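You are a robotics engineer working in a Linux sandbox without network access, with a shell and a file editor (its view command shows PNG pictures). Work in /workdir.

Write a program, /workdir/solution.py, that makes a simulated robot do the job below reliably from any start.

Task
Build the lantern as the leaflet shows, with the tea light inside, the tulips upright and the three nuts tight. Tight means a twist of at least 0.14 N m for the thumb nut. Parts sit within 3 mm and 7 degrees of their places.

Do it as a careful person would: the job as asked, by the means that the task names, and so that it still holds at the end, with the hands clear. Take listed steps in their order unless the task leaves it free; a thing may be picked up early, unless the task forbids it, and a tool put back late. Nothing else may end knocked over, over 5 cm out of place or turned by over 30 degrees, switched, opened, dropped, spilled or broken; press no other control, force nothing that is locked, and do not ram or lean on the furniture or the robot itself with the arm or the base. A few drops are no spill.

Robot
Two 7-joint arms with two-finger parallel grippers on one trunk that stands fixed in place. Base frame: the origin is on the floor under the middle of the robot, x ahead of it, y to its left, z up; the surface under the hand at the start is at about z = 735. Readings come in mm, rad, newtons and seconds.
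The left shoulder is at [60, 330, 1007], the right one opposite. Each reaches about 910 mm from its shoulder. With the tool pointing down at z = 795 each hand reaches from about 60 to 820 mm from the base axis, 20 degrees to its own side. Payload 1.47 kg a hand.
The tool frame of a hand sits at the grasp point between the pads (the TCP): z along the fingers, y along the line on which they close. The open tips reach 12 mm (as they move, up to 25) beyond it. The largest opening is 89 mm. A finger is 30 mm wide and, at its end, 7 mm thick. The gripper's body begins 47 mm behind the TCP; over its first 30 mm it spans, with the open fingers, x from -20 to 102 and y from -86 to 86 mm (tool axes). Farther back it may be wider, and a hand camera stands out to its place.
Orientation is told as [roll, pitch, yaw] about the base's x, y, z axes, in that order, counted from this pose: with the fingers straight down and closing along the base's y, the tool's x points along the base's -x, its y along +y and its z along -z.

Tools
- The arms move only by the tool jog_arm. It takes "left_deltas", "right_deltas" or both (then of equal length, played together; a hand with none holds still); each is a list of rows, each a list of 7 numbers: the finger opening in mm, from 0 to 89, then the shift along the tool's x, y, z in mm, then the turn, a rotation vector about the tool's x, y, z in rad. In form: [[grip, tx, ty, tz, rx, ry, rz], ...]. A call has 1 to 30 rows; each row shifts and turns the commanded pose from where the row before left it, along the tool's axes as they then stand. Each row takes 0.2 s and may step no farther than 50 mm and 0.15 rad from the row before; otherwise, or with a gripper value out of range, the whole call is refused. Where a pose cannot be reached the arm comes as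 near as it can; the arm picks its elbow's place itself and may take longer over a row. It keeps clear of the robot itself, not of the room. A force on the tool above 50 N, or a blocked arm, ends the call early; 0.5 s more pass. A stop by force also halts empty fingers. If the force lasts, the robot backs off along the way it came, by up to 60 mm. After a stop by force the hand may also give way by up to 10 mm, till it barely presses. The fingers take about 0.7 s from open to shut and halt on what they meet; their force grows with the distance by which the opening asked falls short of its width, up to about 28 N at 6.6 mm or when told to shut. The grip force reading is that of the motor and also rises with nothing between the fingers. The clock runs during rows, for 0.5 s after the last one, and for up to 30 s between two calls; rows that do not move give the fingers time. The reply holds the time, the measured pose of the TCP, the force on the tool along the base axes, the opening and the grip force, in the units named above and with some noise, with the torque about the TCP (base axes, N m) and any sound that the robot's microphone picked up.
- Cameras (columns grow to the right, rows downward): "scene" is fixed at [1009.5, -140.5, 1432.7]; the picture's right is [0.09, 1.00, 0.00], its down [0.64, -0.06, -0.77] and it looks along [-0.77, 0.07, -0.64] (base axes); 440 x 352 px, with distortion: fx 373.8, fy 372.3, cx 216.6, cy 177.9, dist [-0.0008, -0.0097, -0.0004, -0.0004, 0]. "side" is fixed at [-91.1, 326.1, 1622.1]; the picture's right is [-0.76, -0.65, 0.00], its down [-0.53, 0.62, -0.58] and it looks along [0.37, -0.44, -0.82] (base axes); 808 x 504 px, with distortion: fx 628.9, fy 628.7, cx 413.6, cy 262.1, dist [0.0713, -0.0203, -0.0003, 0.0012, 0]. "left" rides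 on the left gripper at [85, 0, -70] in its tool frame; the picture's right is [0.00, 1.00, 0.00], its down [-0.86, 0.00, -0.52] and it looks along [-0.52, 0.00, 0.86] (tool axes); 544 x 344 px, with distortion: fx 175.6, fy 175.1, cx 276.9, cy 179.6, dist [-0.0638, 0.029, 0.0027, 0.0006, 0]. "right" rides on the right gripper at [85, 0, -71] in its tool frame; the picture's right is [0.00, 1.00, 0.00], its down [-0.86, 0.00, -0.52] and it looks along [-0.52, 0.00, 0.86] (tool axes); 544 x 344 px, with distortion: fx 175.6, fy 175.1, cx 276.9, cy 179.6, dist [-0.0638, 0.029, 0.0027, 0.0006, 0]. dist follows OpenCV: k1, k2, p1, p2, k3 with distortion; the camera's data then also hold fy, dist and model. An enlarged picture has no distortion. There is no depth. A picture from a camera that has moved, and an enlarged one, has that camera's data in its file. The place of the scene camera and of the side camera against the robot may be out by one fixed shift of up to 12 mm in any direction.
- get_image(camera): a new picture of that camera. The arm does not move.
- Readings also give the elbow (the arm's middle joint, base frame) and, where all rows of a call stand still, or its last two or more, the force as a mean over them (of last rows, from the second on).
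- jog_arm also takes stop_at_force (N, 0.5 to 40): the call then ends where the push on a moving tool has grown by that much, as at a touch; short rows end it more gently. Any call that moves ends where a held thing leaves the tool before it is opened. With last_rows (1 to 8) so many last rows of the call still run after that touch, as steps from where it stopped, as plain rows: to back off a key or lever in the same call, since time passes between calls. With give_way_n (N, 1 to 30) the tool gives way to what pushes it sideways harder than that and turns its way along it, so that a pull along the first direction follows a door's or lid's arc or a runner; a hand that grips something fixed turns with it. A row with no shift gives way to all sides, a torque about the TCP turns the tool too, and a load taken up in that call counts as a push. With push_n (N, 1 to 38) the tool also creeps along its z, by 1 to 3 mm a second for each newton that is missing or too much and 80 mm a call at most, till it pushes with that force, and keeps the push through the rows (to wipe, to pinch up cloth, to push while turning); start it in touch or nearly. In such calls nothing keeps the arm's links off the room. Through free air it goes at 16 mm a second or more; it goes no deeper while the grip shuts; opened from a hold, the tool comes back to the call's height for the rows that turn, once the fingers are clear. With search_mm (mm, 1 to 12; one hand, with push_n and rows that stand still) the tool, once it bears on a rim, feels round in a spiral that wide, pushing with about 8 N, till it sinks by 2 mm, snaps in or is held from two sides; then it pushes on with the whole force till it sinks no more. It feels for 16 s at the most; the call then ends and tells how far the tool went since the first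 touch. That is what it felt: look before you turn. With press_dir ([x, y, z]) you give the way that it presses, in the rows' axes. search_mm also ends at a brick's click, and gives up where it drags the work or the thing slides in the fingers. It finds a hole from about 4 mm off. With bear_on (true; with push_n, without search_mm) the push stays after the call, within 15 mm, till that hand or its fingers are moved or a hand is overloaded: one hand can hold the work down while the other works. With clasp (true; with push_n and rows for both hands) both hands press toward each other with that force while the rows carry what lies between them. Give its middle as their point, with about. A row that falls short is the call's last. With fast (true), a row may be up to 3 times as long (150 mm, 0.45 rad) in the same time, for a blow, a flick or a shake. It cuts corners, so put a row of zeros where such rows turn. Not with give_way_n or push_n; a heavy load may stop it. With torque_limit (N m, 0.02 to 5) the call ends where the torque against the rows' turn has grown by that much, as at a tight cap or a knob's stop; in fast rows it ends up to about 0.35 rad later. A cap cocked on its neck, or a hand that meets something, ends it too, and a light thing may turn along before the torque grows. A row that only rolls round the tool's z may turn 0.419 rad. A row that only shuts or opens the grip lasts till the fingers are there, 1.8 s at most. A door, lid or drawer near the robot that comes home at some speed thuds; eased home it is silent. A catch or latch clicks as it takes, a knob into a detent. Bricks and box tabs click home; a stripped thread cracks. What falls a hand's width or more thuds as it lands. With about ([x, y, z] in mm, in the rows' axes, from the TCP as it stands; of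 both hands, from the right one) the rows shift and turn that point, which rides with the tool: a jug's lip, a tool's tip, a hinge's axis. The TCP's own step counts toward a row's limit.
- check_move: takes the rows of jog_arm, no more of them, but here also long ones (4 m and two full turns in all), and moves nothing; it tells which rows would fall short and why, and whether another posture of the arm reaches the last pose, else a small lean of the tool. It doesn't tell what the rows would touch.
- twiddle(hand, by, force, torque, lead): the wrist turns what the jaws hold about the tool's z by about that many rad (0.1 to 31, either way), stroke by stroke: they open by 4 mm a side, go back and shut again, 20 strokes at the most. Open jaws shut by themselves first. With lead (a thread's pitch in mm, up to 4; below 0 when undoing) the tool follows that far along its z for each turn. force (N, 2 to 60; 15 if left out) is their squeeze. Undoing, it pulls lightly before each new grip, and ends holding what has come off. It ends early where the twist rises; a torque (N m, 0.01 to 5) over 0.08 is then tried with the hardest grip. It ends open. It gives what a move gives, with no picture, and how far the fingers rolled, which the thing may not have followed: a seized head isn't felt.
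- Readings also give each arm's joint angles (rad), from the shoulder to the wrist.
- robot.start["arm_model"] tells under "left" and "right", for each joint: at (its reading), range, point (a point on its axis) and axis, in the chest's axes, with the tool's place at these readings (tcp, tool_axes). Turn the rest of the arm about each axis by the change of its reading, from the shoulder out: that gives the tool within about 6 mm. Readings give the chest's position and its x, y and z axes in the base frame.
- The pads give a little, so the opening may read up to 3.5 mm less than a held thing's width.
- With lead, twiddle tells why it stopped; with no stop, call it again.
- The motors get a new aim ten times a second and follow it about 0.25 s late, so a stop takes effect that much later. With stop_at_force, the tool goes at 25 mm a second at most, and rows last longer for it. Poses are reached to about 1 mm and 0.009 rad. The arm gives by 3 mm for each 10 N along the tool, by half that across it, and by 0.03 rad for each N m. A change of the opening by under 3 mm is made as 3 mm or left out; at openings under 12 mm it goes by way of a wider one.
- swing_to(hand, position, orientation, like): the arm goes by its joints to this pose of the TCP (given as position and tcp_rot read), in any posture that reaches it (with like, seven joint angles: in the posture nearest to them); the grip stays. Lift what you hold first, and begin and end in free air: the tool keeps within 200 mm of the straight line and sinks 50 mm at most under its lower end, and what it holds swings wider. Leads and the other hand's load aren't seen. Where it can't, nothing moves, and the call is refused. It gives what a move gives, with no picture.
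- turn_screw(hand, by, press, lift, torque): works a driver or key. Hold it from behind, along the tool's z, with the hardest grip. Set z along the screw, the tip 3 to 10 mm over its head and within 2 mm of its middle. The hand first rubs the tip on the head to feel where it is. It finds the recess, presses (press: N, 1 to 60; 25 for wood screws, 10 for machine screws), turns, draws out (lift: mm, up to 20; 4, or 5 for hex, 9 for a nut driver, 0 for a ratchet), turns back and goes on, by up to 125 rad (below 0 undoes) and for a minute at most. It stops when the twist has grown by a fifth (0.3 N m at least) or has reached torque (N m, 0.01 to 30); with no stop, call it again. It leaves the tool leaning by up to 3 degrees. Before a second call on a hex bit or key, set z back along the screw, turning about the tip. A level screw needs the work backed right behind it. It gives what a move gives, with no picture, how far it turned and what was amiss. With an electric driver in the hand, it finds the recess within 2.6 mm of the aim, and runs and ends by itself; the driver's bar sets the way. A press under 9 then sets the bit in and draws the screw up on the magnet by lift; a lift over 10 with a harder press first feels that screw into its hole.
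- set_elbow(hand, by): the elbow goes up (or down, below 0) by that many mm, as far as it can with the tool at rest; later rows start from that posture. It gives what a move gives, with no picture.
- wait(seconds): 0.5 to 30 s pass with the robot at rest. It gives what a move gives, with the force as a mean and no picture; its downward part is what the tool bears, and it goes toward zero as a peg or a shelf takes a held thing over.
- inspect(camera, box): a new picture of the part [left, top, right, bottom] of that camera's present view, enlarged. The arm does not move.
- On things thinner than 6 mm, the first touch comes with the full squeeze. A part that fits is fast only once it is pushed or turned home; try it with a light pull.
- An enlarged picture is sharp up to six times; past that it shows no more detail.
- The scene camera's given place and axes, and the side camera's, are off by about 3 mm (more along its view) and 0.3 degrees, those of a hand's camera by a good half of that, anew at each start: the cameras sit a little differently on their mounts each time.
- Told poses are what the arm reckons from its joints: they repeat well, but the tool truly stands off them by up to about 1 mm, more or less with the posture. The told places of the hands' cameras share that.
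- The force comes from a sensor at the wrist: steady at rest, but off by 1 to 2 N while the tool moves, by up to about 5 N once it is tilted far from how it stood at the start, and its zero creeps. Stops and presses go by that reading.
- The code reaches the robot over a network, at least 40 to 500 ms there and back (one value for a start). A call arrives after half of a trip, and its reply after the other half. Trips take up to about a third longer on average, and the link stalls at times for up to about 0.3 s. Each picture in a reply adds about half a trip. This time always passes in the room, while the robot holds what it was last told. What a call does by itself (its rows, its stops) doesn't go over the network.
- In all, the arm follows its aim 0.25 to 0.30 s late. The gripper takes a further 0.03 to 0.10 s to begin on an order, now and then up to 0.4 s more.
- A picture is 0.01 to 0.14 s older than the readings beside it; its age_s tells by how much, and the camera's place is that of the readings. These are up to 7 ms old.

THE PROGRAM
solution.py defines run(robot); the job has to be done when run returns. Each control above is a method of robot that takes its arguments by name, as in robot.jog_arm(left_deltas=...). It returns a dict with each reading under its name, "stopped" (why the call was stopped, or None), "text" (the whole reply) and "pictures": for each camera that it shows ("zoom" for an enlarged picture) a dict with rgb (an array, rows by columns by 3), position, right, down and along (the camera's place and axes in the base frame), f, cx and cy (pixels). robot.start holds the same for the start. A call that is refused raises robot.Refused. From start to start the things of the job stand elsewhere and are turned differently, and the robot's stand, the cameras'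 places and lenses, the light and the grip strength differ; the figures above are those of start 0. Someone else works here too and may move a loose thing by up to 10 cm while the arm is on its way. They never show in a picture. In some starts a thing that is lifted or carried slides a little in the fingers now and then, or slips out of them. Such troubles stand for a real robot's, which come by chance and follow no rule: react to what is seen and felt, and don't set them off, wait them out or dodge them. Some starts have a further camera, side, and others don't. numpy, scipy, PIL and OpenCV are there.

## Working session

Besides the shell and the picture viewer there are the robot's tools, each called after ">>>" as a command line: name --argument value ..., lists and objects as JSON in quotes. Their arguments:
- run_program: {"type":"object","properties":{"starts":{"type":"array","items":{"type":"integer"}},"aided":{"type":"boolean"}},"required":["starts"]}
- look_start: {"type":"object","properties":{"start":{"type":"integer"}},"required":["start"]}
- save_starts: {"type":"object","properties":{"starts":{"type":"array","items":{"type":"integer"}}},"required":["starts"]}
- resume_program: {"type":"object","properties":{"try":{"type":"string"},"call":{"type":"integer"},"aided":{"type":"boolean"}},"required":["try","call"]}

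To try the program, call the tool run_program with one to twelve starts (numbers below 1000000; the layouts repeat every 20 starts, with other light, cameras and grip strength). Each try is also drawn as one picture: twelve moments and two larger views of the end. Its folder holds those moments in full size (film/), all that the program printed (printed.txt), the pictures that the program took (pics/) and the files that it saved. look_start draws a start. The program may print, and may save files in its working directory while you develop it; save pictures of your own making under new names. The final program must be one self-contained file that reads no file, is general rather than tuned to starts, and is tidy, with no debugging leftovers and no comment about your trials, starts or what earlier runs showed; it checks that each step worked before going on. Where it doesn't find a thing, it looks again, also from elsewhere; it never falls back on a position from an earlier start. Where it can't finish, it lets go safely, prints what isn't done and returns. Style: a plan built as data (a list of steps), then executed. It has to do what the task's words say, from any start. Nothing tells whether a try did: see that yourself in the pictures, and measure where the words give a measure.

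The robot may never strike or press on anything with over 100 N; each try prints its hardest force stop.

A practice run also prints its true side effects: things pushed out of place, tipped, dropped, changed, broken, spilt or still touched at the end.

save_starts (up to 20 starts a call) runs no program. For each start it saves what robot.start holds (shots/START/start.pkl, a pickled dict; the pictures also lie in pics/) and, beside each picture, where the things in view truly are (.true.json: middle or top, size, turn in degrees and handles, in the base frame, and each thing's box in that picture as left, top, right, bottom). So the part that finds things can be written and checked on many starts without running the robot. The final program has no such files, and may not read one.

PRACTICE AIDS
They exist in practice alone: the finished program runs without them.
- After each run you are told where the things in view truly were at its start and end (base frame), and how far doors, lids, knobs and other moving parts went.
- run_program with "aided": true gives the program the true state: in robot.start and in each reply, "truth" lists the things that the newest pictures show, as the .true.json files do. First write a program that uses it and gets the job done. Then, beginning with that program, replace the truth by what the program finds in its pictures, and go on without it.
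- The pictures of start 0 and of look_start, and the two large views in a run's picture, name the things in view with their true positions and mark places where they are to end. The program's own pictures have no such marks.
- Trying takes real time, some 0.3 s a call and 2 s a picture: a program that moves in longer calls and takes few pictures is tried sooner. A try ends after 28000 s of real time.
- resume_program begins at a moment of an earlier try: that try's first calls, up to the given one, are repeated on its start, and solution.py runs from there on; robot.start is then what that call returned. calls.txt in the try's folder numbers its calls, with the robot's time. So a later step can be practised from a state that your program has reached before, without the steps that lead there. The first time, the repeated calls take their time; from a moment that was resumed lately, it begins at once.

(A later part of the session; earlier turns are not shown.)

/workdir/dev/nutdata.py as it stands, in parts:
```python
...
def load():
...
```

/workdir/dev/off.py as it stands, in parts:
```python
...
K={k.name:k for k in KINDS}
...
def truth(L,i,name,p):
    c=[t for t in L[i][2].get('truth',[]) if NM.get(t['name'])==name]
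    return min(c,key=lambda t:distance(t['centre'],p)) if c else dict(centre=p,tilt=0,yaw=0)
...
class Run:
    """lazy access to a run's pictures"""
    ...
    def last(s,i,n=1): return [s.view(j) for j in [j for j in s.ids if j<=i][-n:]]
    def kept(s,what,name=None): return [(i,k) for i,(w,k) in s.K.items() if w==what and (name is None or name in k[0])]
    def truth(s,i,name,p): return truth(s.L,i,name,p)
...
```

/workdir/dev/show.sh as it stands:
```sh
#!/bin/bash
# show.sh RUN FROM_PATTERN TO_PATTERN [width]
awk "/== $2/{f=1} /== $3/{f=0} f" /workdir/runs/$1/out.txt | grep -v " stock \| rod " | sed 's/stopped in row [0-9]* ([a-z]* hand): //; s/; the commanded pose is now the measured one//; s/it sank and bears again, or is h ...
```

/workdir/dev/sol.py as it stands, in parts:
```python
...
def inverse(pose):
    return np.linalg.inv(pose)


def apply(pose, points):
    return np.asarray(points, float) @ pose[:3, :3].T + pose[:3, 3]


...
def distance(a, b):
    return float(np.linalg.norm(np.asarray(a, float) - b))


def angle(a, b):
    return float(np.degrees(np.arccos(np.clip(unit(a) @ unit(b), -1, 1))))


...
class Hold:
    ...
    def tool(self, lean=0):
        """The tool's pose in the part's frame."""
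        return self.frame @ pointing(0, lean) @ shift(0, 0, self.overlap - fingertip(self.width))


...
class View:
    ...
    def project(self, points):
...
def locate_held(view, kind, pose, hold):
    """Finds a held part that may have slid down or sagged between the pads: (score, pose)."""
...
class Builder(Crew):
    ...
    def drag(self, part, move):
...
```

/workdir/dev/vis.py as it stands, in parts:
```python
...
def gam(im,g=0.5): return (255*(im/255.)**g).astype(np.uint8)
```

```bash
cd /workdir; dev/show.sh 025_start44 "blue panel 1" "xxx" 180 | grep -v "last look\|register" | awk '!/in hand 0.[6-9]/ || !/ (1\.9|2\.[01])0 /' | head -150
```

```text
427 == blue panel 1 670
433 measure blue panel 0.57 0.81 <[606.9 297.4 745.7] tilt0.9@6 yaw90> moved [-0.4 0.6 0.2] (true [-1.8 0.5 0.9] 2)
443 pick left <[607.8 297.5 813.1] yaw90 lean-0/0> hold 0 22.00 cost 1.57 to <[516.8 47.6 831.8] yaw90 lean-0/0>
445 grip 1.90 [-3.4 -0.6 1.5] [0.3 -1.6 -0.6]
446 INJECT blue panel 1
457 caught [0.1 -0.7 86.1] [0.2 -0.6 -0.5] (true [-0.6 0.1 2.1] 3)
468 caught [-3.4 -0.2 85.1] [-1.9 -0.6 -1] (true [-0.4 0.7 -2.9] 3)
471 in hand 0.53 [0.2 -0 -0.6] [0.2 0 0.4] 1.90 (true [-0.8 0.8 -2.8] 3)
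479 caught [3.3 -0.8 83.9] [1.1 -0.7 0.5] (true [-0.1 1 -1.7] 4)
490 caught [0.4 -1 86.4] [0 -0.6 0.3] (true [0.1 0.2 -0.2] 7)
493 in hand 0.40 [-0.5 0.2 -0.2] [-0.1 -0 -0] 1.90 (true [0.1 1.2 -0.7] 7)
496 caught [0.5 -1.1 85.8] [0.7 -0.8 0.2] (true [-0.2 0.4 0.4] 7)
499 in hand 0.35 [-0.1 -0.1 31.3] [-0.2 0 0.3] 1.90 (true [-0.2 0.3 -0] 7)
502 caught [-0.9 1 85.9] [0.5 -0.7 0] (true [0.2 0.3 0.3] 8)
505 in hand 0.42 [-1.1 -0 10.9] [-0 -0 -0.3] 1.90 (true [-0.4 0.7 -0.3] 8)
508 caught [0.6 1.3 85.7] [0.6 -0.8 0.1] (true [0.5 1.1 0.5] 8)
511 in hand 0.39 [0 -0.1 10.2] [-0.1 -0.1 -0.1] 1.90 (true [0.2 0.3 0.5] 8)
514 caught [-0.6 -1.2 84.8] [0.6 -0.7 0.2] (true [-0.1 0.8 0.4] 9)
517 in hand 0.40 [-0.7 0.1 0.7] [-0.1 -0 -0.2] 1.90 (true [-0.3 0.5 -0.3] 9)
520 caught [0.9 -1.4 84.9] [0.6 -0.7 0] (true [0.3 0.7 0.3] 8)
523 in hand 0.41 [0.4 0.3 0.2] [0 0.1 0] 1.90 (true [-0.6 0.7 0.1] 8)
526 caught [-0.2 2.6 85.3] [0.5 -0.8 0.1] (true [0.4 0.7 0.9] 8)
529 in hand 0.39 [-0.4 -0.1 0.3] [-0.1 0 -0.3] 1.90 (true [-0.1 0.8 0.8] 8)
532 caught [0.2 -2.6 84.6] [0.6 -0.8 0] (true [-0 0.9 0.6] 8)
533 TROUBLE it does not go down into its place None <[517.6 52 964.5] yaw90 lean0/0>
538 rest <[482.9 147.5 746.6] tilt30@-150 yaw120.1> tool <[457.2 131.9 803.4] yaw120 lean0/-30> 2.65
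551 check blue panel 0.21 0.13 [0.2 0.8 -0.9] [-0.4 0 0.1] 
561 check blue panel 0.18 0.10 [0.2 -0 -0.5] [-0.2 0 -0.9] 
561 TROUBLE it is not in its place None <[470 111 920.9] yaw90 lean-0/-0>
565 == blue panel 1 850
593 measure blue panel 0.53 0.75 <[432.7 297.9 746.5] tilt4.2@-0 yaw90> moved [0.6 0.5 4.3] (true [-0.7 0.1 0.2] 2)
603 pick left <[436.7 297.9 813.8] yaw90 lean-0/-0> hold 0 22.00 cost 2.77 to <[516.9 47.6 831.6] yaw90 lean-0/0>
605 grip 1.90 [-1.2 -0.1 0.1] [-0.1 -0.8 -0.3]
615 slot [-0.2 -0.1 1] [0.9 -0.6 -0.2] (true [0.3 0.5 1.3] 0)
625 check blue panel 0.90 0.82 [0.2 0.6 2] [0.1 0 -0.3] (true [0.1 0.4 2.4] 0)
625 == blue panel 2 974
631 measure blue panel 0.61 0.74 <[537.8 377.9 746.5] tilt4.3@-1 yaw89.9> moved [-0.2 1 0.1] (true [-0.9 0.2 0.2] 2)
641 pick left <[541.9 377.8 813.8] yaw90 lean-0/-0> hold 0 22.00 cost 2.44 to <[597.3 1.2 831.6] yaw30 lean0/0>
643 grip 1.90 [-1.8 0.2 0] [0.4 -1 -0.1]
644 INJECT blue panel 2
651 caught [0.3 0.4 80.9] [1.1 -0.4 -0.1] (true [0.5 1.5 1.4] 0)
657 caught [-0.6 1.1 81.3] [1.1 -0.3 0] (true [0.4 1.8 1] 0)
663 caught [0.6 -1.1 80.9] [0.5 -0.2 -0.1] (true [1.2 2 1.4] 0)
670 slot [1.4 0.1 63.4] [0.8 -0.3 -0.3] (true [0.5 2.8 18.9] 0)
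671 slot [1.8 -0.2 63.4] [0.9 -0.1 -0.3] (true [0.3 2 18.9] 0)
680 check blue panel 0.20 0.12 [0.1 -0.1 0.8] [0.1 -0.1 0.2] (true [-20.3 46.8 -0.7] 90)
692 check blue panel 0.19 0.11 [0.4 0.4 0.2] [0 -0.1 0.2] (true [-20.3 46.7 -1] 90)
692 TROUBLE it is not in its place None <[629.1 73.3 920.8] yaw30 lean-0/0>
696 == blue panel 2 1069
723 measure blue panel 0.52 0.99 <[615.4 44.1 803] tilt89.8@176 yaw86.2> moved [-14.5 15.8 18.2] (true [1 1.3 -0.1] 90)
729 measure blue panel 0.60 0.96 <[615.5 44.9 805.2] tilt89.2@176 yaw86.4> moved [0.2 0.7 2.6] (true [0.9 0.5 -2.8] 90)
729 INJECT dragblue panel
733 pick left <[576.1 47.5 842.1] yaw90 lean0/0> hold 20 0 cost 19.64 to <[636.1 47.5 842.1] yaw90 lean0/0>
735 drag <[576.5 47.2 829] yaw90 lean-0/0> [0.8 -0.1 -0.5]
736 dragged <[635.9 47.5 815.5] yaw90 lean-0/0> [0.3 0.1 -1] False
746 measure blue panel 0.23 0.85 <[605.3 70.4 795.8] tilt54.7@-116 yaw162.6> moved [-44.9 -6.1 12.9] (true [1.7 18.7 -14.6] 66)
752 measure blue panel 0.61 0.94 <[490.7 155.9 748.9] tilt89.7@-150 yaw-60.2> moved [0.8 0 1.4] (true [-0.4 0.8 -1.1] 90)
756 pick right <[447.3 152.3 764] yaw300 lean-4/-0> hold 10 89.00 cost 5.35 to <[457.2 152.7 769.7] yaw300 lean-0/-0>
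760 grip 78.10 [-0.7 -1 4.2] [-0.3 -0.4 0.5]
763 !! heard thud
763 TROUBLE it slipped out of the fingers stopped (right hand): the held thing left the tool <[456.1 151.9 926] yaw300 lean-1/-0>
767 == blue panel 2 1247
806 measure blue panel 0.59 1.00 <[624.1 40 787.4] tilt66.1@148 yaw-111.8> moved [0.6 0.1 0.4] (true [-0.5 0.9 0.6] 66)
814 pick left <[583.9 74.4 829.9] yaw338 lean-4/-22> hold 2 71.00 cost 18.61 to <[588.1 16.9 877.9] yaw120 lean60/0>
818 grip 50.70 [1 -0.1 -0.7] [-0.2 -0.4 0.5]
821 REFUSED swing_to it found no way there; nothing moved
825 in hand 0.86 [-1.2 -0.3 1.6] [0.1 -0.1 0.2] 50.70 (true [-1 0.9 0.9] 0)
829 slot [-0 0.6 1.1] [1 0.1 -1.6] (true [-1.6 1.3 1.5] 0)
831 in hand 0.61 [0.7 0.4 -0.1] [0 0.1 -0.1] 50.70 (true [-1.6 1.3 1.5] 0)
841 check blue panel 0.69 0.61 [-0.7 -0.4 -1] [0.1 0.2 -0.3] (true [-0.8 1.9 1.6] 0)
841 == blue panel 3 1432
847 measure blue panel 0.62 0.92 <[516.5 138.7 746.1] tilt90.1@-150 yaw120.5> moved [0.1 -0.4 -1.8] (true [0.6 1.3 0.9] 90)
856 pick right <[452.7 101.2 770.2] yaw210 lean60/-0> hold 2 71.00 cost 13.14 to <[584.8 73.9 887.6] yaw60 lean-30/0>
860 floor <[453.3 101.6 768.9] yaw210 lean60/-0> [0 0.1 1.5]
863 grip 50.70 [-1.1 0.1 3.7] [-1.3 0 -0.4]
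864 INJECT blue panel 3
868 in hand 0.79 [-0.9 -0 3.6] [-0 -3.2 -0.1] 50.70 (true [0.7 0.5 -2.7] 3)
871 caught [0.5 0.2 32.9] [-0.2 0.3 1.7] (true [0.5 -0.1 0] 0)
874 in hand 0.80 [-0.2 -0.2 -0.1] [-0 0.5 -0.1] 50.70 (true [0.2 -0.2 0.4] 0)
878 slot [-0.1 1.6 -3.8] [-2 1.2 1.4] (true [-0.2 0.2 0.8] 0)
880 in hand 0.62 [0.1 0.1 0.1] [0.2 -0.4 -0.1] 50.70 (true [-0.2 -0.8 -0.2] 0)
889 check blue panel 0.93 0.85 [0 0.4 1.2] [0.1 0.1 -0] (true [0.6 1 1] 0)
889 == yellow panel 1 1521
896 measure yellow panel 0.50 0.92 <[517.3 297.7 746.4] tilt4.8@0 yaw90.1> moved [0.1 0.5 0.5] (true [0.1 0.3 0.3] 3)
906 pick left <[521.9 297.7 813.7] yaw90 lean-0/-0> hold 0 22.00 cost 2.02 to <[543.9 94.3 832.3] yaw30 lean0/0>
908 grip 1.90 [-1.3 0.1 -0.7] [0.2 -0.8 0.1]
909 INJECT yellow panel 1
916 caught [0.7 -0.1 80.9] [1.2 0 -0.5] (true [-0.7 0.3 0.8] 0)
926 caught [-0.3 1.9 79.9] [1.8 0.2 -1.6] (true [-0.8 0.4 0.8] 0)
932 caught [0.1 -1.4 80.7] [1.2 0.1 -0.6] (true [-0.2 0.7 1] 0)
939 slot [0.8 1.3 1.3] [1 1.1 -1] (true [-0.8 -0 0.4] 0)
949 check yellow panel 0.68 0.60 [-0.1 -0.6 -1.3] [-0.1 -0.2 0.2] (true [-0.9 -0.3 1.7] 0)
949 == yellow panel 2 1612
955 measure yellow panel 0.63 0.96 <[623 376.7 746.2] tilt5@2 yaw90> moved [0.3 -0.6 2] (true [-0.7 1.1 0.5] 3)
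965 pick left <[627.7 381.2 825.9] yaw90 lean15/0> hold 1 22.00 cost 3.85 to <[540 3.5 874.7] yaw150 lean15/-0>
967 grip 1.90 [-1.3 0.2 0.1] [0.8 -0.8 0.2]
976 slot [1.3 -0.8 -4.2] [1.5 -0.2 -1.4] (true [-1.8 0.6 1.9] 0)
986 check yellow panel 0.72 0.64 [-0.7 0.4 -1.5] [-0.2 0 0.2] (true [-0.6 0.7 1.7] 0)
986 == yellow panel 3 1676
992 measure yellow panel 0.47 0.93 <[452.5 377.5 746.6] tilt5.2@-1 yaw90> moved [0.5 0 -0.5] (true [-0.4 0.6 0.1] 3)
1002 pick left <[457.4 377.4 813.8] yaw90 lean-0/-0> hold 0 22.00 cost 2.04 to <[624.1 47.5 832] yaw90 lean-0/0>
1004 grip 1.90 [-1.4 -0.3 0.3] [0 -1.2 -0]
1005 INJECT yellow panel 3
1012 caught [0.1 0.3 81.6] [1.4 -0.3 -0.3] (true [-0.2 1.3 0.4] 0)
1018 caught [-1 -0.3 81.6] [1.5 -0.3 -0.4] (true [-0.1 1.9 0.4] 0)
1024 caught [1.5 0.2 81.3] [1.2 -0.2 -0.6] (true [0.4 1.3 0.7] 0)
1030 caught [0.1 1.4 81.1] [1.3 -0.3 -0.8] (true [-0.4 2 0.8] 0)
1041 caught [-0.3 -1.3 81.7] [1.3 -0.1 -0.3] (true [0.1 1.9 0.3] 0)
1049 caught [-0.4 0.8 81.3] [1.5 -0.3 -0.2] (true [-0.7 1.8 0.7] 0)
1055 caught [1.3 0.4 81.7] [1.4 -0.2 -0.3] (true [-0.6 1.8 1.3] 0)
1063 caught [-0.7 -1.3 80.8] [1.1 -0.1 -0.3] (true [-0.5 1.8 1.1] 0)
1069 caught [1.4 -1.1 83.2] [1.3 -0.1 -0.4] (true [-0.5 2.6 -1.2] 0)
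1079 caught [0.6 2.9 81.1] [1.7 -0.4 -0.4] (true [-0.7 2.7 0.8] 0)
1085 caught [0.2 -3 81.5] [1.4 -0.1 -0.3] (true [-0.3 2.5 0.4] 0)
1086 TROUBLE it does not go down into its place None <[618.5 45.9 969.9] yaw90 lean0/-0>
1091 rest <[482.8 147.5 746.6] tilt29.8@-150 yaw120> tool <[453.3 132.2 805.2] yaw120 lean0/-30> 0.31
1104 check yellow panel 0.21 0.13 [0.1 0.8 0.6] [0.1 0 -0.2] 
1116 check yellow panel 0.20 0.12 [-0.3 0.5 0.8] [-0.3 -0.1 -0.2] 
1116 TROUBLE it is not in its place None <[577.6 111.3 920.9] yaw90 lean-0/0>
1120 == yellow panel 3 1865
1157 measure yellow panel 0.55 0.92 <[486.8 150.7 746.6] tilt88.6@-155 yaw-65.1> moved [0.7 0.2 -1.6] (true [-1 0.9 0.9] 90)
1157 INJECT dragyellow panel
1160 pick left <[451 134.1 783.4] yaw90 lean-0/-0> hold 20 0 cost 6.32 to <[461.4 193.2 783.4] yaw90 lean-0/-0>
1162 drag <[451.3 133.7 773.7] yaw90 lean0/0> [1.8 0 -0.6]
1163 dragged <[461.4 192.5 773.6] yaw90 lean0/0> [1.8 -1.4 1.9] False
1173 measure yellow panel 0.56 0.96 <[498.1 195 747.1] tilt89.8@-142 yaw-52.3> moved [5.5 -22.4 0] (true [-0.9 0.2 0.9] 90)
1179 measure yellow panel 0.61 0.95 <[498.1 194.3 747.4] tilt90.6@-142 yaw127.7> moved [0 -0.6 0] (true [-0.9 0.8 0.9] 90)
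1188 pick right <[444.6 152.9 772.5] yaw218 lean45/0> hold 2 71.00 cost 14.06 to <[597.8 47.6 873.2] yaw0 lean-45/0>
1192 floor <[444.4 152.9 770.2] yaw218 lean45/-0> [0.1 -0.2 1.7]
1195 grip 55.50 [-2 2.6 0.5] [-0.1 3.6 0.7]
1196 TROUBLE it slipped out of the fingers None <[444.5 153.2 797.8] yaw217 lean45/0>
1201 == yellow panel 3 2077
1240 measure yellow panel 0.61 0.93 <[498 194.6 746.3] tilt89.2@-141 yaw-51.1> moved [0.9 -0 -0.8] (true [-0.2 0.2 0.9] 90)
1248 pick left <[445.3 152 772.5] yaw219 lean45/-0> hold 2 71.00 cost 15.11 to <[599.8 47 880.6] yaw0 lean-45/0>
1252 floor <[445.1 151.5 770.9] yaw219 lean45/0> [1.9 0.1 -1.3]
1255 grip 55.50 [-4.7 4.7 3.5] [-0.5 3.6 1.2]
1256 TROUBLE it slipped out of the fingers the held thing left the tool <[445.3 152.3 796.9] yaw219 lean45/-0>
1261 == yellow panel 3 2219
1301 measure yellow panel 0.66 0.97 <[495.6 199.8 747.5] tilt90.8@-136 yaw-46.5> moved [0.4 0.1 -0.9] (true [0.1 1.4 0.9] 90)
1310 pick right <[446.5 153.2 772.5] yaw224 lean45/-0> hold 2 71.00 cost 17.12 to <[597.6 46.6 873.4] yaw0 lean-45/0>
1314 floor <[446.1 153.3 770.4] yaw223 lean45/-0> [-0.1 -0.3 1.9]
1317 grip 55.50 [-2.7 1.3 2.5] [-0 3.7 1.1]
1318 TROUBLE it slipped out of the fingers None <[446.2 153.3 797.7] yaw224 lean45/0>
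1324 cpu 667.79
```

```bash
cd /workdir && dev/show.sh 025_start56 "blue panel 1" "xxx" 150 | grep -v "last look\|register\|measure\|in hand" | head -120; dev/show.sh 025_start56 "post 2" "post 3" 150 | grep "rest\|measure\|pick"
```

```text
444 == blue panel 1 641
460 pick left <[490.7 328.1 814.3] yaw90 lean-0/0> hold 0 22.00 cost 1.15 to <[466.2 -2.1 832.8] yaw90 lean-0/-0>
462 grip 2.00 [-0.5 0.2 0.2] [-0.1 -0.1 -0.6]
463 INJECT blue panel 1
470 caught [-0 -0.2 87.1] [-0.4 -0.3 1.2] (true [-0.1 0.4 0.1] 0)
478 caught [-2.8 1 84.5] [-3.5 0.6 1.2] (true [0.1 0.3 0.6] 1)
488 caught [3.6 1.1 81.4] [2.2 -0.8 0.3] (true [0.1 -0.2 -0.2] 1)
496 caught [-1.9 1.2 85.5] [-1.8 0.4 -0.2] (true [0.2 0 0.7] 1)
504 caught [0.6 -1.8 86.1] [-0.2 -1.1 0.6] (true [-0.7 -0 1.1] 1)
512 caught [-1.6 1.4 85.9] [-1.3 0.2 0.1] (true [-0.7 -0 0.3] 2)
520 caught [2.9 1 85.3] [2.5 -0.1 1.1] (true [-0.6 0 0.9] 2)
528 caught [-3 -1.6 83.4] [-1.5 -0.2 0.1] (true [0.4 0.8 1.7] 2)
536 caught [1.6 -1.2 84.9] [0 0.4 0.5] (true [-0.7 0.1 2.2] 1)
542 caught [0.1 2.1 86.1] [-0.3 -0.1 0.3] (true [-0.3 0.9 1.1] 2)
548 caught [-0 -2.2 85.5] [-0.2 0.4 0.6] (true [-0.1 0.6 0.7] 2)
549 TROUBLE it does not go down into its place None <[466 3.4 969.5] yaw90 lean-0/-0>
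554 rest <[428.9 78.8 747.4] tilt29.9@150 yaw60.1> tool <[401.5 95.1 804.6] yaw60 lean0/-30> -0.18
567 check blue panel 0.19 0.11 [0 0.7 -1.8] [-0.9 0 -0.6] 
577 check blue panel 0.27 0.19 [0.3 0.1 -2] [-0.1 0.1 0.2] 
577 TROUBLE it is not in its place None <[420.5 62 921.9] yaw90 lean0/-0>
581 == blue panel 1 801
608 INJECT dragblue panel
612 pick left <[405.7 93.6 793.2] yaw90 lean-0/0> hold 20 0 cost 4.60 to <[349.3 114.1 793.2] yaw90 lean-0/0>
614 drag <[405.1 93.1 782.5] yaw90 lean-0/0> [-0.2 0 -0.3]
615 dragged <[348.5 114.7 772] yaw90 lean-0/0> [-0.4 0.3 0.2] False
641 pick left <[384.1 105.7 773.3] yaw136 lean45/-0> hold 2 71.00 cost 12.68 to <[440.8 -1.8 880.9] yaw0 lean-45/0>
645 floor <[383.7 106.1 770.7] yaw136 lean45/0> [-0.4 0.4 0.3]
648 grip 50.80 [-1.5 1.2 4] [-0.1 0.3 0.7]
657 slot [0.9 -0.1 -3.6] [-0.4 0.1 -0.6] (true [-0.1 -0.1 0.9] 0)
669 check blue panel 0.91 0.83 [0.1 1.1 1.4] [0.1 -0.4 0.5] (true [-0.2 0.8 1.3] 0)
669 == blue panel 2 977
685 pick left <[556 248.3 813.8] yaw90 lean-0/-0> hold 0 22.00 cost 2.21 to <[546.8 -47.8 832.8] yaw30 lean-0/-0>
687 grip 2.00 [-2 0.9 0] [0.1 -0.4 0.6]
688 INJECT blue panel 2
695 caught [0.1 -0.4 81] [-0.6 0.3 0.6] (true [0.3 0.3 0.2] 0)
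701 caught [-0.5 1.6 81] [-0.2 0.5 0.5] (true [-0.2 -0.5 0.2] 0)
709 slot [0.6 -1.6 1.7] [-0.5 0.3 0.9] (true [-0.3 -0.4 -0.5] 0)
719 check blue panel 0.84 0.76 [-0.5 0.2 0.8] [0.1 -0.1 -0.1] (true [-0.8 -0.2 1.2] 0)
719 == blue panel 3 1053
735 pick left <[386.7 248.2 814] yaw90 lean-0/-0> hold 0 22.00 cost 1.58 to <[546.5 45 832.6] yaw150 lean0/-0>
737 grip 2.00 [-3.3 0 0.3] [-0.2 -1 0.2]
738 INJECT blue panel 3
750 caught [-0.6 0.4 81.4] [-0.3 0.5 0.6] (true [-0.3 -0.4 0.1] 0)
756 caught [-0.7 -0.9 81.2] [-0.8 0.5 0.6] (true [-0 -0.1 0.2] 0)
764 slot [1.6 0.5 1.6] [0.9 -0.5 -0.2] (true [-0.2 -0.6 0.8] 0)
774 check blue panel 0.78 0.70 [-0.9 0.5 -1.9] [0.2 0.1 0.4] (true [0.5 1 1.4] 0)
774 == yellow panel 1 1135
790 pick left <[471.9 248.3 813.9] yaw90 lean-0/-0> hold 0 22.00 cost 1.44 to <[492.8 45 832.7] yaw30 lean-0/-0>
792 grip 2.00 [-3.4 -0.1 1.2] [-0.5 -1.2 0.1]
793 INJECT yellow panel 1
800 caught [0.4 0.2 81.2] [-0.5 0.5 0.5] (true [-0.3 -0.6 0.1] 0)
806 caught [0.3 0.4 81.9] [-0.7 0.8 0.8] (true [-1.2 0.2 -0.6] 0)
812 caught [0 -0.5 81.6] [-0.8 0.5 0.6] (true [-0.1 -0 -0.2] 0)
818 caught [1.3 0.5 81.3] [-0.6 0.5 0.9] (true [-0.4 -0 0.1] 0)
824 caught [-0.1 -0.6 81.4] [0.1 0.8 0.6] (true [-0.7 0.1 -0.1] 0)
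836 slot [1.3 1.6 1.9] [-0.9 0.5 0] (true [-0.4 -0.1 0.4] 0)
846 check yellow panel 0.68 0.60 [-0.2 -0.3 -1.3] [-0.1 -0.2 0.1] (true [0.2 -1 1.3] 0)
846 == yellow panel 2 1234
862 pick left <[576.6 332.6 826.4] yaw90 lean15/-0> hold 1 22.00 cost 3.47 to <[489.3 -45.9 875.1] yaw150 lean15/-0>
864 grip 2.40 [-3.3 1 0.6] [0.2 -0.5 0.2]
873 slot [1.5 -0.7 -3.9] [-1.1 0.5 -0.8] (true [-0.4 -0.2 0.2] 0)
883 check yellow panel 0.70 0.62 [-0.6 0.5 -1.8] [-0.2 0.2 -0.1] (true [0.1 -1 1.3] 0)
883 == yellow panel 3 1291
899 pick left <[408.1 328.1 816.9] yaw90 lean-0/-0> hold 0 22.00 cost 1.93 to <[573.7 -1.2 832.7] yaw90 lean-0/-0>
901 grip 2.40 [-3.9 0.6 2] [-0 -1.8 0]
902 INJECT yellow panel 3
909 caught [0.6 -0.4 80] [-0.5 -0.3 0.4] (true [0.6 0.5 1.3] 0)
915 caught [-1.2 0.2 81.8] [-0.9 0.6 0.6] (true [0.5 0.2 -0.5] 0)
921 caught [1.1 -0.1 81.2] [-1.1 0.6 0.5] (true [0.2 0.2 1.1] 0)
927 caught [0.3 1.8 80.8] [-0.4 0.5 0.6] (true [-0 0.6 0.5] 0)
933 caught [-0.5 -1.4 81.4] [-0.2 0 0.6] (true [-0.4 0.5 -0.2] 0)
939 caught [-1.5 0.8 81] [-0.5 0.5 0.1] (true [-0.2 0.4 0.2] 0)
945 caught [1.4 1 81.3] [-0.5 0.3 0.2] (true [-0.1 0.2 0] 0)
951 caught [-1.1 -1.1 81.2] [-0.7 0.1 -0.1] (true [0.4 0.3 0.1] 0)
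957 caught [1.5 -1.6 81.4] [-0.6 0.3 0.4] (true [-0.2 0.8 -0.1] 0)
963 caught [0.1 2.5 81] [-0.2 0.5 0.5] (true [0.1 1 0.3] 0)
969 caught [-0.1 -2.4 81.2] [-0.2 0.4 0.2] (true [0.3 0.5 0] 0)
970 TROUBLE it does not go down into its place None <[568.8 -2.5 973.1] yaw90 lean0/-0>
975 rest <[428.8 98.5 747.4] tilt29.8@-150 yaw120> tool <[399.3 81.8 807.9] yaw120 lean0/-30> -0.59
988 check yellow panel 0.18 0.10 [-0.4 0 0.7] [-0.7 -0.1 0.8] 
1000 check yellow panel 0.16 0.08 [-0.1 0.4 0.1] [0.1 -0 -1.4] 
1000 TROUBLE it is not in its place None <[528.2 62.2 922.4] yaw90 lean0/-0>
1004 == yellow panel 3 1457
1031 INJECT dragyellow panel
1035 pick left <[401.2 84.2 784.2] yaw90 lean0/0> hold 20 0 cost 5.01 to <[344.8 104.7 784.2] yaw90 lean0/0>
1037 drag <[401 83.8 773.3] yaw90 lean-0/-0> [-0.4 0.2 0.5]
1038 dragged <[345.1 103.6 773.3] yaw90 lean0/0> [1.2 0.2 3.3] False
1063 pick right <[326.3 80.9 771.1] yaw199 lean60/-0> hold 2 71.00 cost 11.55 to <[549.7 -1.5 887.8] yaw360 lean-30/0>
1067 floor <[326.3 81 768.7] yaw199 lean60/0> [-1 -4.3 1.1]
1070 grip 50.80 [-1.1 -6 2.8] [-0.5 -0.5 -0.3]
1073 REFUSED swing_to it found no way there; nothing moved
1081 slot [0.5 -0.3 -4.5] [-0.1 -1.7 -0.7] (true [-0.3 0.9 -0.7] 0)
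1092 check yellow panel 0.60 0.46 [-0.3 0.5 4.5] [0.1 0.1 -1] (true [1.1 0.6 0.8] 0)
1093 cpu 280.37
174 measure post 0.58 0.88 <[464.5 127.4 746.6] tilt0.4@61 yaw-0.2> moved [0.5 -0.6 0.1] (true [0.3 0.2 0.4] 0)
184 pick left <[464.7 127.8 817.6] yaw90 lean-0/0> hold 0 38.90 cost 0.22 to <[466.2 29.2 832.6] yaw90 lean-0/-0>
196 rest <[368 44.5 746.9] tilt0@-90 yaw60> tool <[368 44.9 817.6] yaw90 lean0/-0> -0.32
248 measure post 0.75 0.86 <[367.6 44.8 747.4] tilt0.1@-69 yaw0.2> moved [-0.2 0 1.1] (true [0.4 0.3 -0.4] 0)
259 pick left <[367.6 44.7 818.4] yaw90 lean-0/-0> hold 0 38.90 cost 0.26 to <[466.4 29.4 832.6] yaw150 lean0/-0>
```

```bash
cd /workdir && cat > /tmp/c2.py <<'E'
from off import *
import sys
R=Run(sys.argv[1]);h=sys.argv[4]
for i in range(int(sys.argv[2]),int(sys.argv[3])+1):
    n,kw,r=R.L[i]
    if not isinstance(r,dict) or 'left_position' not in r: continue
    rows=np.array(kw.get(h+'_deltas',[[0]*7]))
    t=min([t for t in r.get('truth',[]) if sys.argv[5] in t['name']],key=lambda t:distance(t['centre'],r[h+'_position']),default={})
    print(i,n[:4],len(rows),rows[:,1:4].sum(0).round(1),kw.get('stop_at_force'),'->',r[h+'_position'],'F',r[h+'_force'],r[h+'_grasp_force'],r['clock'],(r['stopped'] or '')[:18],t.get('centre'),t.get('tilt'))
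E
dev/py /tmp/c2.py 025_start44 657 672 left panel; python3 - <<'E'
import glob,collections,numpy as np
D=collections.defaultdict(list)
for f in glob.glob('/workdir/runs/0[12]*/out.txt'):
    if f.split('/')[-2]<'016': continue
    for l in open(f):
        w=l.split()
        if w[1]=='==': t=w[2] if w[2] not in('blue','yellow') else 'panel'
        if w[1]=='pick': h=w[w.index('hold')+1]
        if w[1]=='grip': D[t,h].append(float(w[2]))
for k,v in sorted(D.items()): v=np.sort(v);print(k,len(v),v[:4],v[-4:])
E
```

```text
657 jog_ 20 [-0. -0. 10.] 3 -> [596.4, 5.9, 913.7] F [1.1, -0.3, 0.0] 24.1 1021.2 stopped in row 14  [596.0, 6.0, 886.0] 0
658 jog_ 3 [  0.    0.  -56.6] None -> [596.1, 5.6, 969.6] F [0.8, -0.2, -1.3] 24.5 1022.5  [596.0, 6.0, 942.0] 0
659 wait 1 [0 0 0] None -> [596.2, 6.1, 970.5] F [0.8, -0.3, -1.4] 24.3 1023.7  [596.0, 6.0, 943.0] 0
661 jog_ 3 [-0.3 -2.1 52.1] None -> [597.6, 4.2, 917.6] F [0.7, -0.2, -1.4] 24.6 1025.4  [598.0, 4.0, 890.0] 0
662 jog_ 1 [0. 0. 0.] None -> [597.8, 4.1, 918.3] F [0.8, -0.4, -1.3] 24.1 1026.3  [598.0, 4.0, 891.0] 0
663 jog_ 21 [-0. -0. 10.] 3 -> [597.7, 4.2, 913.6] F [0.5, -0.2, -0.1] 24.4 1029.8 stopped in row 14  [598.0, 4.0, 886.0] 0
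664 jog_ 3 [ -0.   0. -57.] None -> [597.7, 4.2, 971.4] F [0.6, -0.5, -1.0] 24.2 1031.1  [598.0, 4.0, 944.0] 0
665 wait 1 [0 0 0] None -> [597.3, 4.3, 970.8] F [0.9, -0.4, -1.4] 24.2 1032.3  [597.0, 4.0, 943.0] 0
667 jog_ 2 [-1.   1.5 34.9] None -> [597.5, 6.2, 935.0] F [0.8, -0.1, -1.5] 24.5 1033.7  [597.0, 6.0, 908.0] 0
668 jog_ 1 [0. 0. 0.] None -> [597.3, 6.1, 935.4] F [0.7, -0.2, -1.3] 24.4 1034.6  [597.0, 6.0, 908.0] 0
669 jog_ 20 [-0. -0. 10.] 3 -> [597.2, 6.0, 925.4] F [0.6, -0.1, -1.3] 24.5 1039.3  [597.0, 6.0, 898.0] 0
670 jog_ 30 [-0.  -0.1 74.3] 5 -> [597.9, 5.5, 913.6] F [0.8, -0.3, -0.3] 24.0 1041.6 stopped in row 8 ( [598.0, 6.0, 886.0] 0
671 jog_ 27 [ 0.1 -0.  67.4] 5 -> [597.9, 5.3, 913.6] F [0.9, -0.1, -0.3] 24.3 1043.1 stopped in row 4 ( [598.0, 5.0, 886.0] 0
672 jog_ 2 [0. 0. 0.] None -> [596.8, 5.7, 913.3] F [0.8, -0.3, -0.8] 0.1 1044.4  [597.0, 6.0, 886.0] 3
('cup', '0') 34 [44.4 44.5 44.5 44.5] [46.  46.  46.1 46.1]
('nut', '0') 133 [19.1 19.1 19.1 19.1] [20.9 20.9 21.1 21.1]
('panel', '0') 164 [1.9 1.9 1.9 1.9] [2.6 2.6 2.6 2.6]
('panel', '1') 4 [1.9 1.9 2.4 2.5] [1.9 1.9 2.4 2.5]
('panel', '10') 1 [78.1] [78.1]
('panel', '2') 15 [50.7 50.7 50.7 50.7] [50.8 55.5 55.5 55.5]
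('panel', '5') 1 [50.8] [50.8]
('panel', '7') 1 [78.9] [78.9]
('panel', '9') 1 [78.8] [78.8]
('post', '0') 146 [18.6 18.6 18.6 18.6] [18.9 18.9 18.9 18.9]
('post', '1') 26 [18.6 18.7 18.7 18.7] [18.9 18.9 18.9 18.9]
('roof', '0') 19 [29.2 29.2 29.3 29.4] [29.7 29.7 29.7 29.7]
('tea', '0') 24 [36.6 36.8 36.8 36.8] [37.5 37.5 37.7 37.7]
('top', '0') 11 [27.5 27.5 27.5 27.5] [27.6 27.6 27.7 27.7]
('top', '1') 16 [27.5 27.5 27.5 27.5] [27.6 27.6 27.8 27.8]
```

```bash
cd /workdir
cat > /tmp/h.py <<'E'
from off import *
D=[]
for run in sorted(glob.glob('/workdir/runs/02[0135]*')):
    run=run.split('/')[-1];R=Run(run)
    for i,(name,held,hold) in R.kept('in hand','panel'):
        if hold>1: continue
        v=R.last(i)[0];kind=K[name];th=v.tool@held;m=apply(th,kind.middle)
        j=next(j for j in range(i,0,-1) if isinstance(R.L[j][2],dict) and 'left_position' in R.L[j][2])
        t=R.truth(j,name,m)
        if 'name' not in t or distance(t['centre'],m)>50 or angle(th[:3,2],Z)>2: continue
        v.rgb=np.uint8(v.rgb)
        D.append((run,i,name,hold,v,th,np.array(t['centre'])-m,t['tilt']))
pickle.dump(D,open('/tmp/held2.pkl','wb'));print(len(D))
for run,i,name,hold,v,th,off,tilt in D:
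    v.rgb=np.float32(v.rgb);kind=K[name];s,p=locate_held(v,kind,th,kind.holds[hold]);v.rgb=None
    z=(p-th)[2,3]
    if abs(z-off[2])>3.5 or abs(off[2])>4 or s<.6: print(run,i,name[:4],hold,f'{s:.2f} z{z:.1f} true{off[2]:.1f} tilt{tilt}')
E
timeout 560 dev/py /tmp/h.py
```

```text
185
020_start22 578 blue 0 0.55 z-0.8 true-0.2 tilt0
021_start23 471 blue 0 0.57 z2.9 true0.9 tilt5
021_start23 553 blue 0 0.37 z-2.7 true5.7 tilt9
021_start23 557 blue 0 0.35 z1.3 true32.6 tilt7
021_start25 618 yell 0 0.85 z-5.2 true-4.5 tilt0
021_start27 519 blue 0 0.25 z1.6 true2.7 tilt6
021_start30 507 blue 1 0.74 z2.9 true12.7 tilt16
021_start30 513 blue 1 0.64 z-18.4 true12.4 tilt13
021_start30 516 blue 1 0.46 z4.3 true12.1 tilt14
021_start30 524 blue 1 0.61 z-21.5 true7.0 tilt13
021_start30 527 blue 1 0.45 z-4.6 true5.2 tilt13
021_start30 535 blue 1 0.52 z-6.5 true1.4 tilt13
021_start30 543 blue 1 0.28 z-3.7 true3.8 tilt13
021_start30 546 blue 1 0.43 z-8.5 true1.9 tilt14
021_start30 557 blue 1 0.42 z-9.6 true2.5 tilt13
021_start30 560 blue 1 0.55 z-2.5 true5.0 tilt14
021_start30 571 blue 1 0.54 z-7.2 true0.6 tilt13
021_start30 579 blue 1 0.61 z-11.8 true-0.9 tilt13
021_start30 585 blue 1 0.43 z-6.6 true-3.6 tilt13
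021_start30 593 blue 1 0.46 z-1.3 true2.5 tilt13
021_start30 596 blue 1 0.51 z-6.6 true0.8 tilt13
021_start30 690 blue 1 0.19 z-8.0 true1.6 tilt24
021_start30 701 blue 1 0.45 z-16.4 true25.3 tilt53
021_start30 709 blue 1 0.64 z-1.1 true34.6 tilt51
021_start33 500 blue 0 0.91 z-5.6 true-4.5 tilt0
021_start33 578 yell 0 0.75 z-24.4 true-23.0 tilt0
021_start36 534 blue 0 0.59 z3.5 true4.6 tilt10
021_start36 538 blue 0 0.57 z-0.1 true1.4 tilt8
021_start36 552 blue 0 0.45 z-22.1 true46.7 tilt8
021_start36 810 yell 0 0.36 z-5.9 true-4.1 tilt2
023_start45 944 yell 0 0.84 z-10.0 true-9.3 tilt0
023_start53 519 blue 0 0.54 z4.8 true3.2 tilt6
023_start53 522 blue 0 0.65 z2.2 true-1.3 tilt6
023_start53 531 blue 0 0.83 z-6.2 true-5.9 tilt0
023_start53 575 blue 0 0.65 z-19.0 true1.1 tilt0
025_start44 460 blue 0 0.59 z2.7 true1.2 tilt3
025_start44 471 blue 0 0.54 z0.6 true-2.7 tilt3
025_start44 493 blue 0 0.41 z-0.1 true-0.4 tilt7
025_start44 499 blue 0 0.36 z-32.8 true0.2 tilt7
025_start44 505 blue 0 0.44 z-9.3 true-0.1 tilt8
025_start44 511 blue 0 0.36 z-10.7 true0.7 tilt8
025_start44 517 blue 0 0.40 z-0.4 true-0.0 tilt9
025_start44 523 blue 0 0.38 z-11.5 true0.3 tilt8
025_start44 529 blue 0 0.39 z1.7 true0.8 tilt8
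025_start56 531 blue 0 0.46 z1.3 true2.2 tilt1
```

```bash
cd /workdir; grep "^66[0-9] \|^654 \|^648 " runs/025_start44/out.txt | cut -c1-150; cat > /tmp/h2.py <<'E'
from off import *
D=pickle.load(open('/tmp/held2.pkl','rb'));ims=[]
for run,i,name,hold,v,th,off,tilt in D:
    if (run[-2:],i) in(('44',666),('44',660),('53',575),('33',578),('22',578),('56',531)):
        v.rgb=np.float32(v.rgb);kind=K[name];s,p=locate_held(v,kind,th,kind.holds[hold]);print(run,i,s,(p-th)[:3,3],off)
        im=gam(v.rgb,.6).copy()
        for T,c,dx in((th,(0,255,0),-14),(p,(255,0,255),8)):
            for z in(0,79):
                x=25.5*np.sign(apply(inverse(T),v.eye)[0]);u=v.project(apply(T,[x,0,z])).round().astype(int);cv2.line(im,(u[0]+dx,u[1]),(u[0]+dx+6,u[1]),c)
        ims.append(cv2.resize(im[:,200:344],None,fx=2,fy=2,interpolation=cv2.INTER_CUBIC))
cv2.imwrite('/tmp/a.png',np.hstack([i[:680] for i in ims])[...,::-1])
E
timeout 200 dev/py /tmp/h2.py
```

```text
648 in hand 0.94 [-0.8 -0.4 0.5] [-0.1 -0.0 0.2] 1.90 (true [1.3 1.8 1.0] 0)
654 in hand 0.84 [-1.8 -0.1 -0.9] [-0.0 -0.2 0.1] 1.90 (true [1.0 2.1 2.9] 0)
660 in hand 0.80 [-1.7 -0.2 -0.6] [0.0 -0.4 0.3] 1.90 (true [0.7 2.1 2.1] 0)
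663 caught [0.6 -1.1 80.9] [0.5 -0.2 -0.1] (true [1.2 2.0 1.4] 0)
666 in hand 0.81 [-0.6 -0.8 18.1] [-0.1 0.1 0.4] 1.90 (true [0.2 2.0 0.6] 0)
020_start22 578 0.5494126924834087 [ 1.71 -0.37 -0.81] [-0.32 -0.37 -0.21]
021_start33 578 0.7511061895663937 [  1.24   0.53 -24.35] [  0.84   0.24 -22.96]
023_start53 575 0.652172273883713 [  0.65  -0.22 -19.  ] [-0.92 -0.46  1.08]
025_start44 660 0.8290169867510481 [1.62 0.66 0.5 ] [0.61 1.58 1.23]
025_start44 666 0.8390945458568491 [0.84 1.55 2.55] [0.59 1.88 1.22]
025_start56 531 0.46391907484891687 [-0.56  1.29  1.26] [-0.14  0.4   2.24]
```

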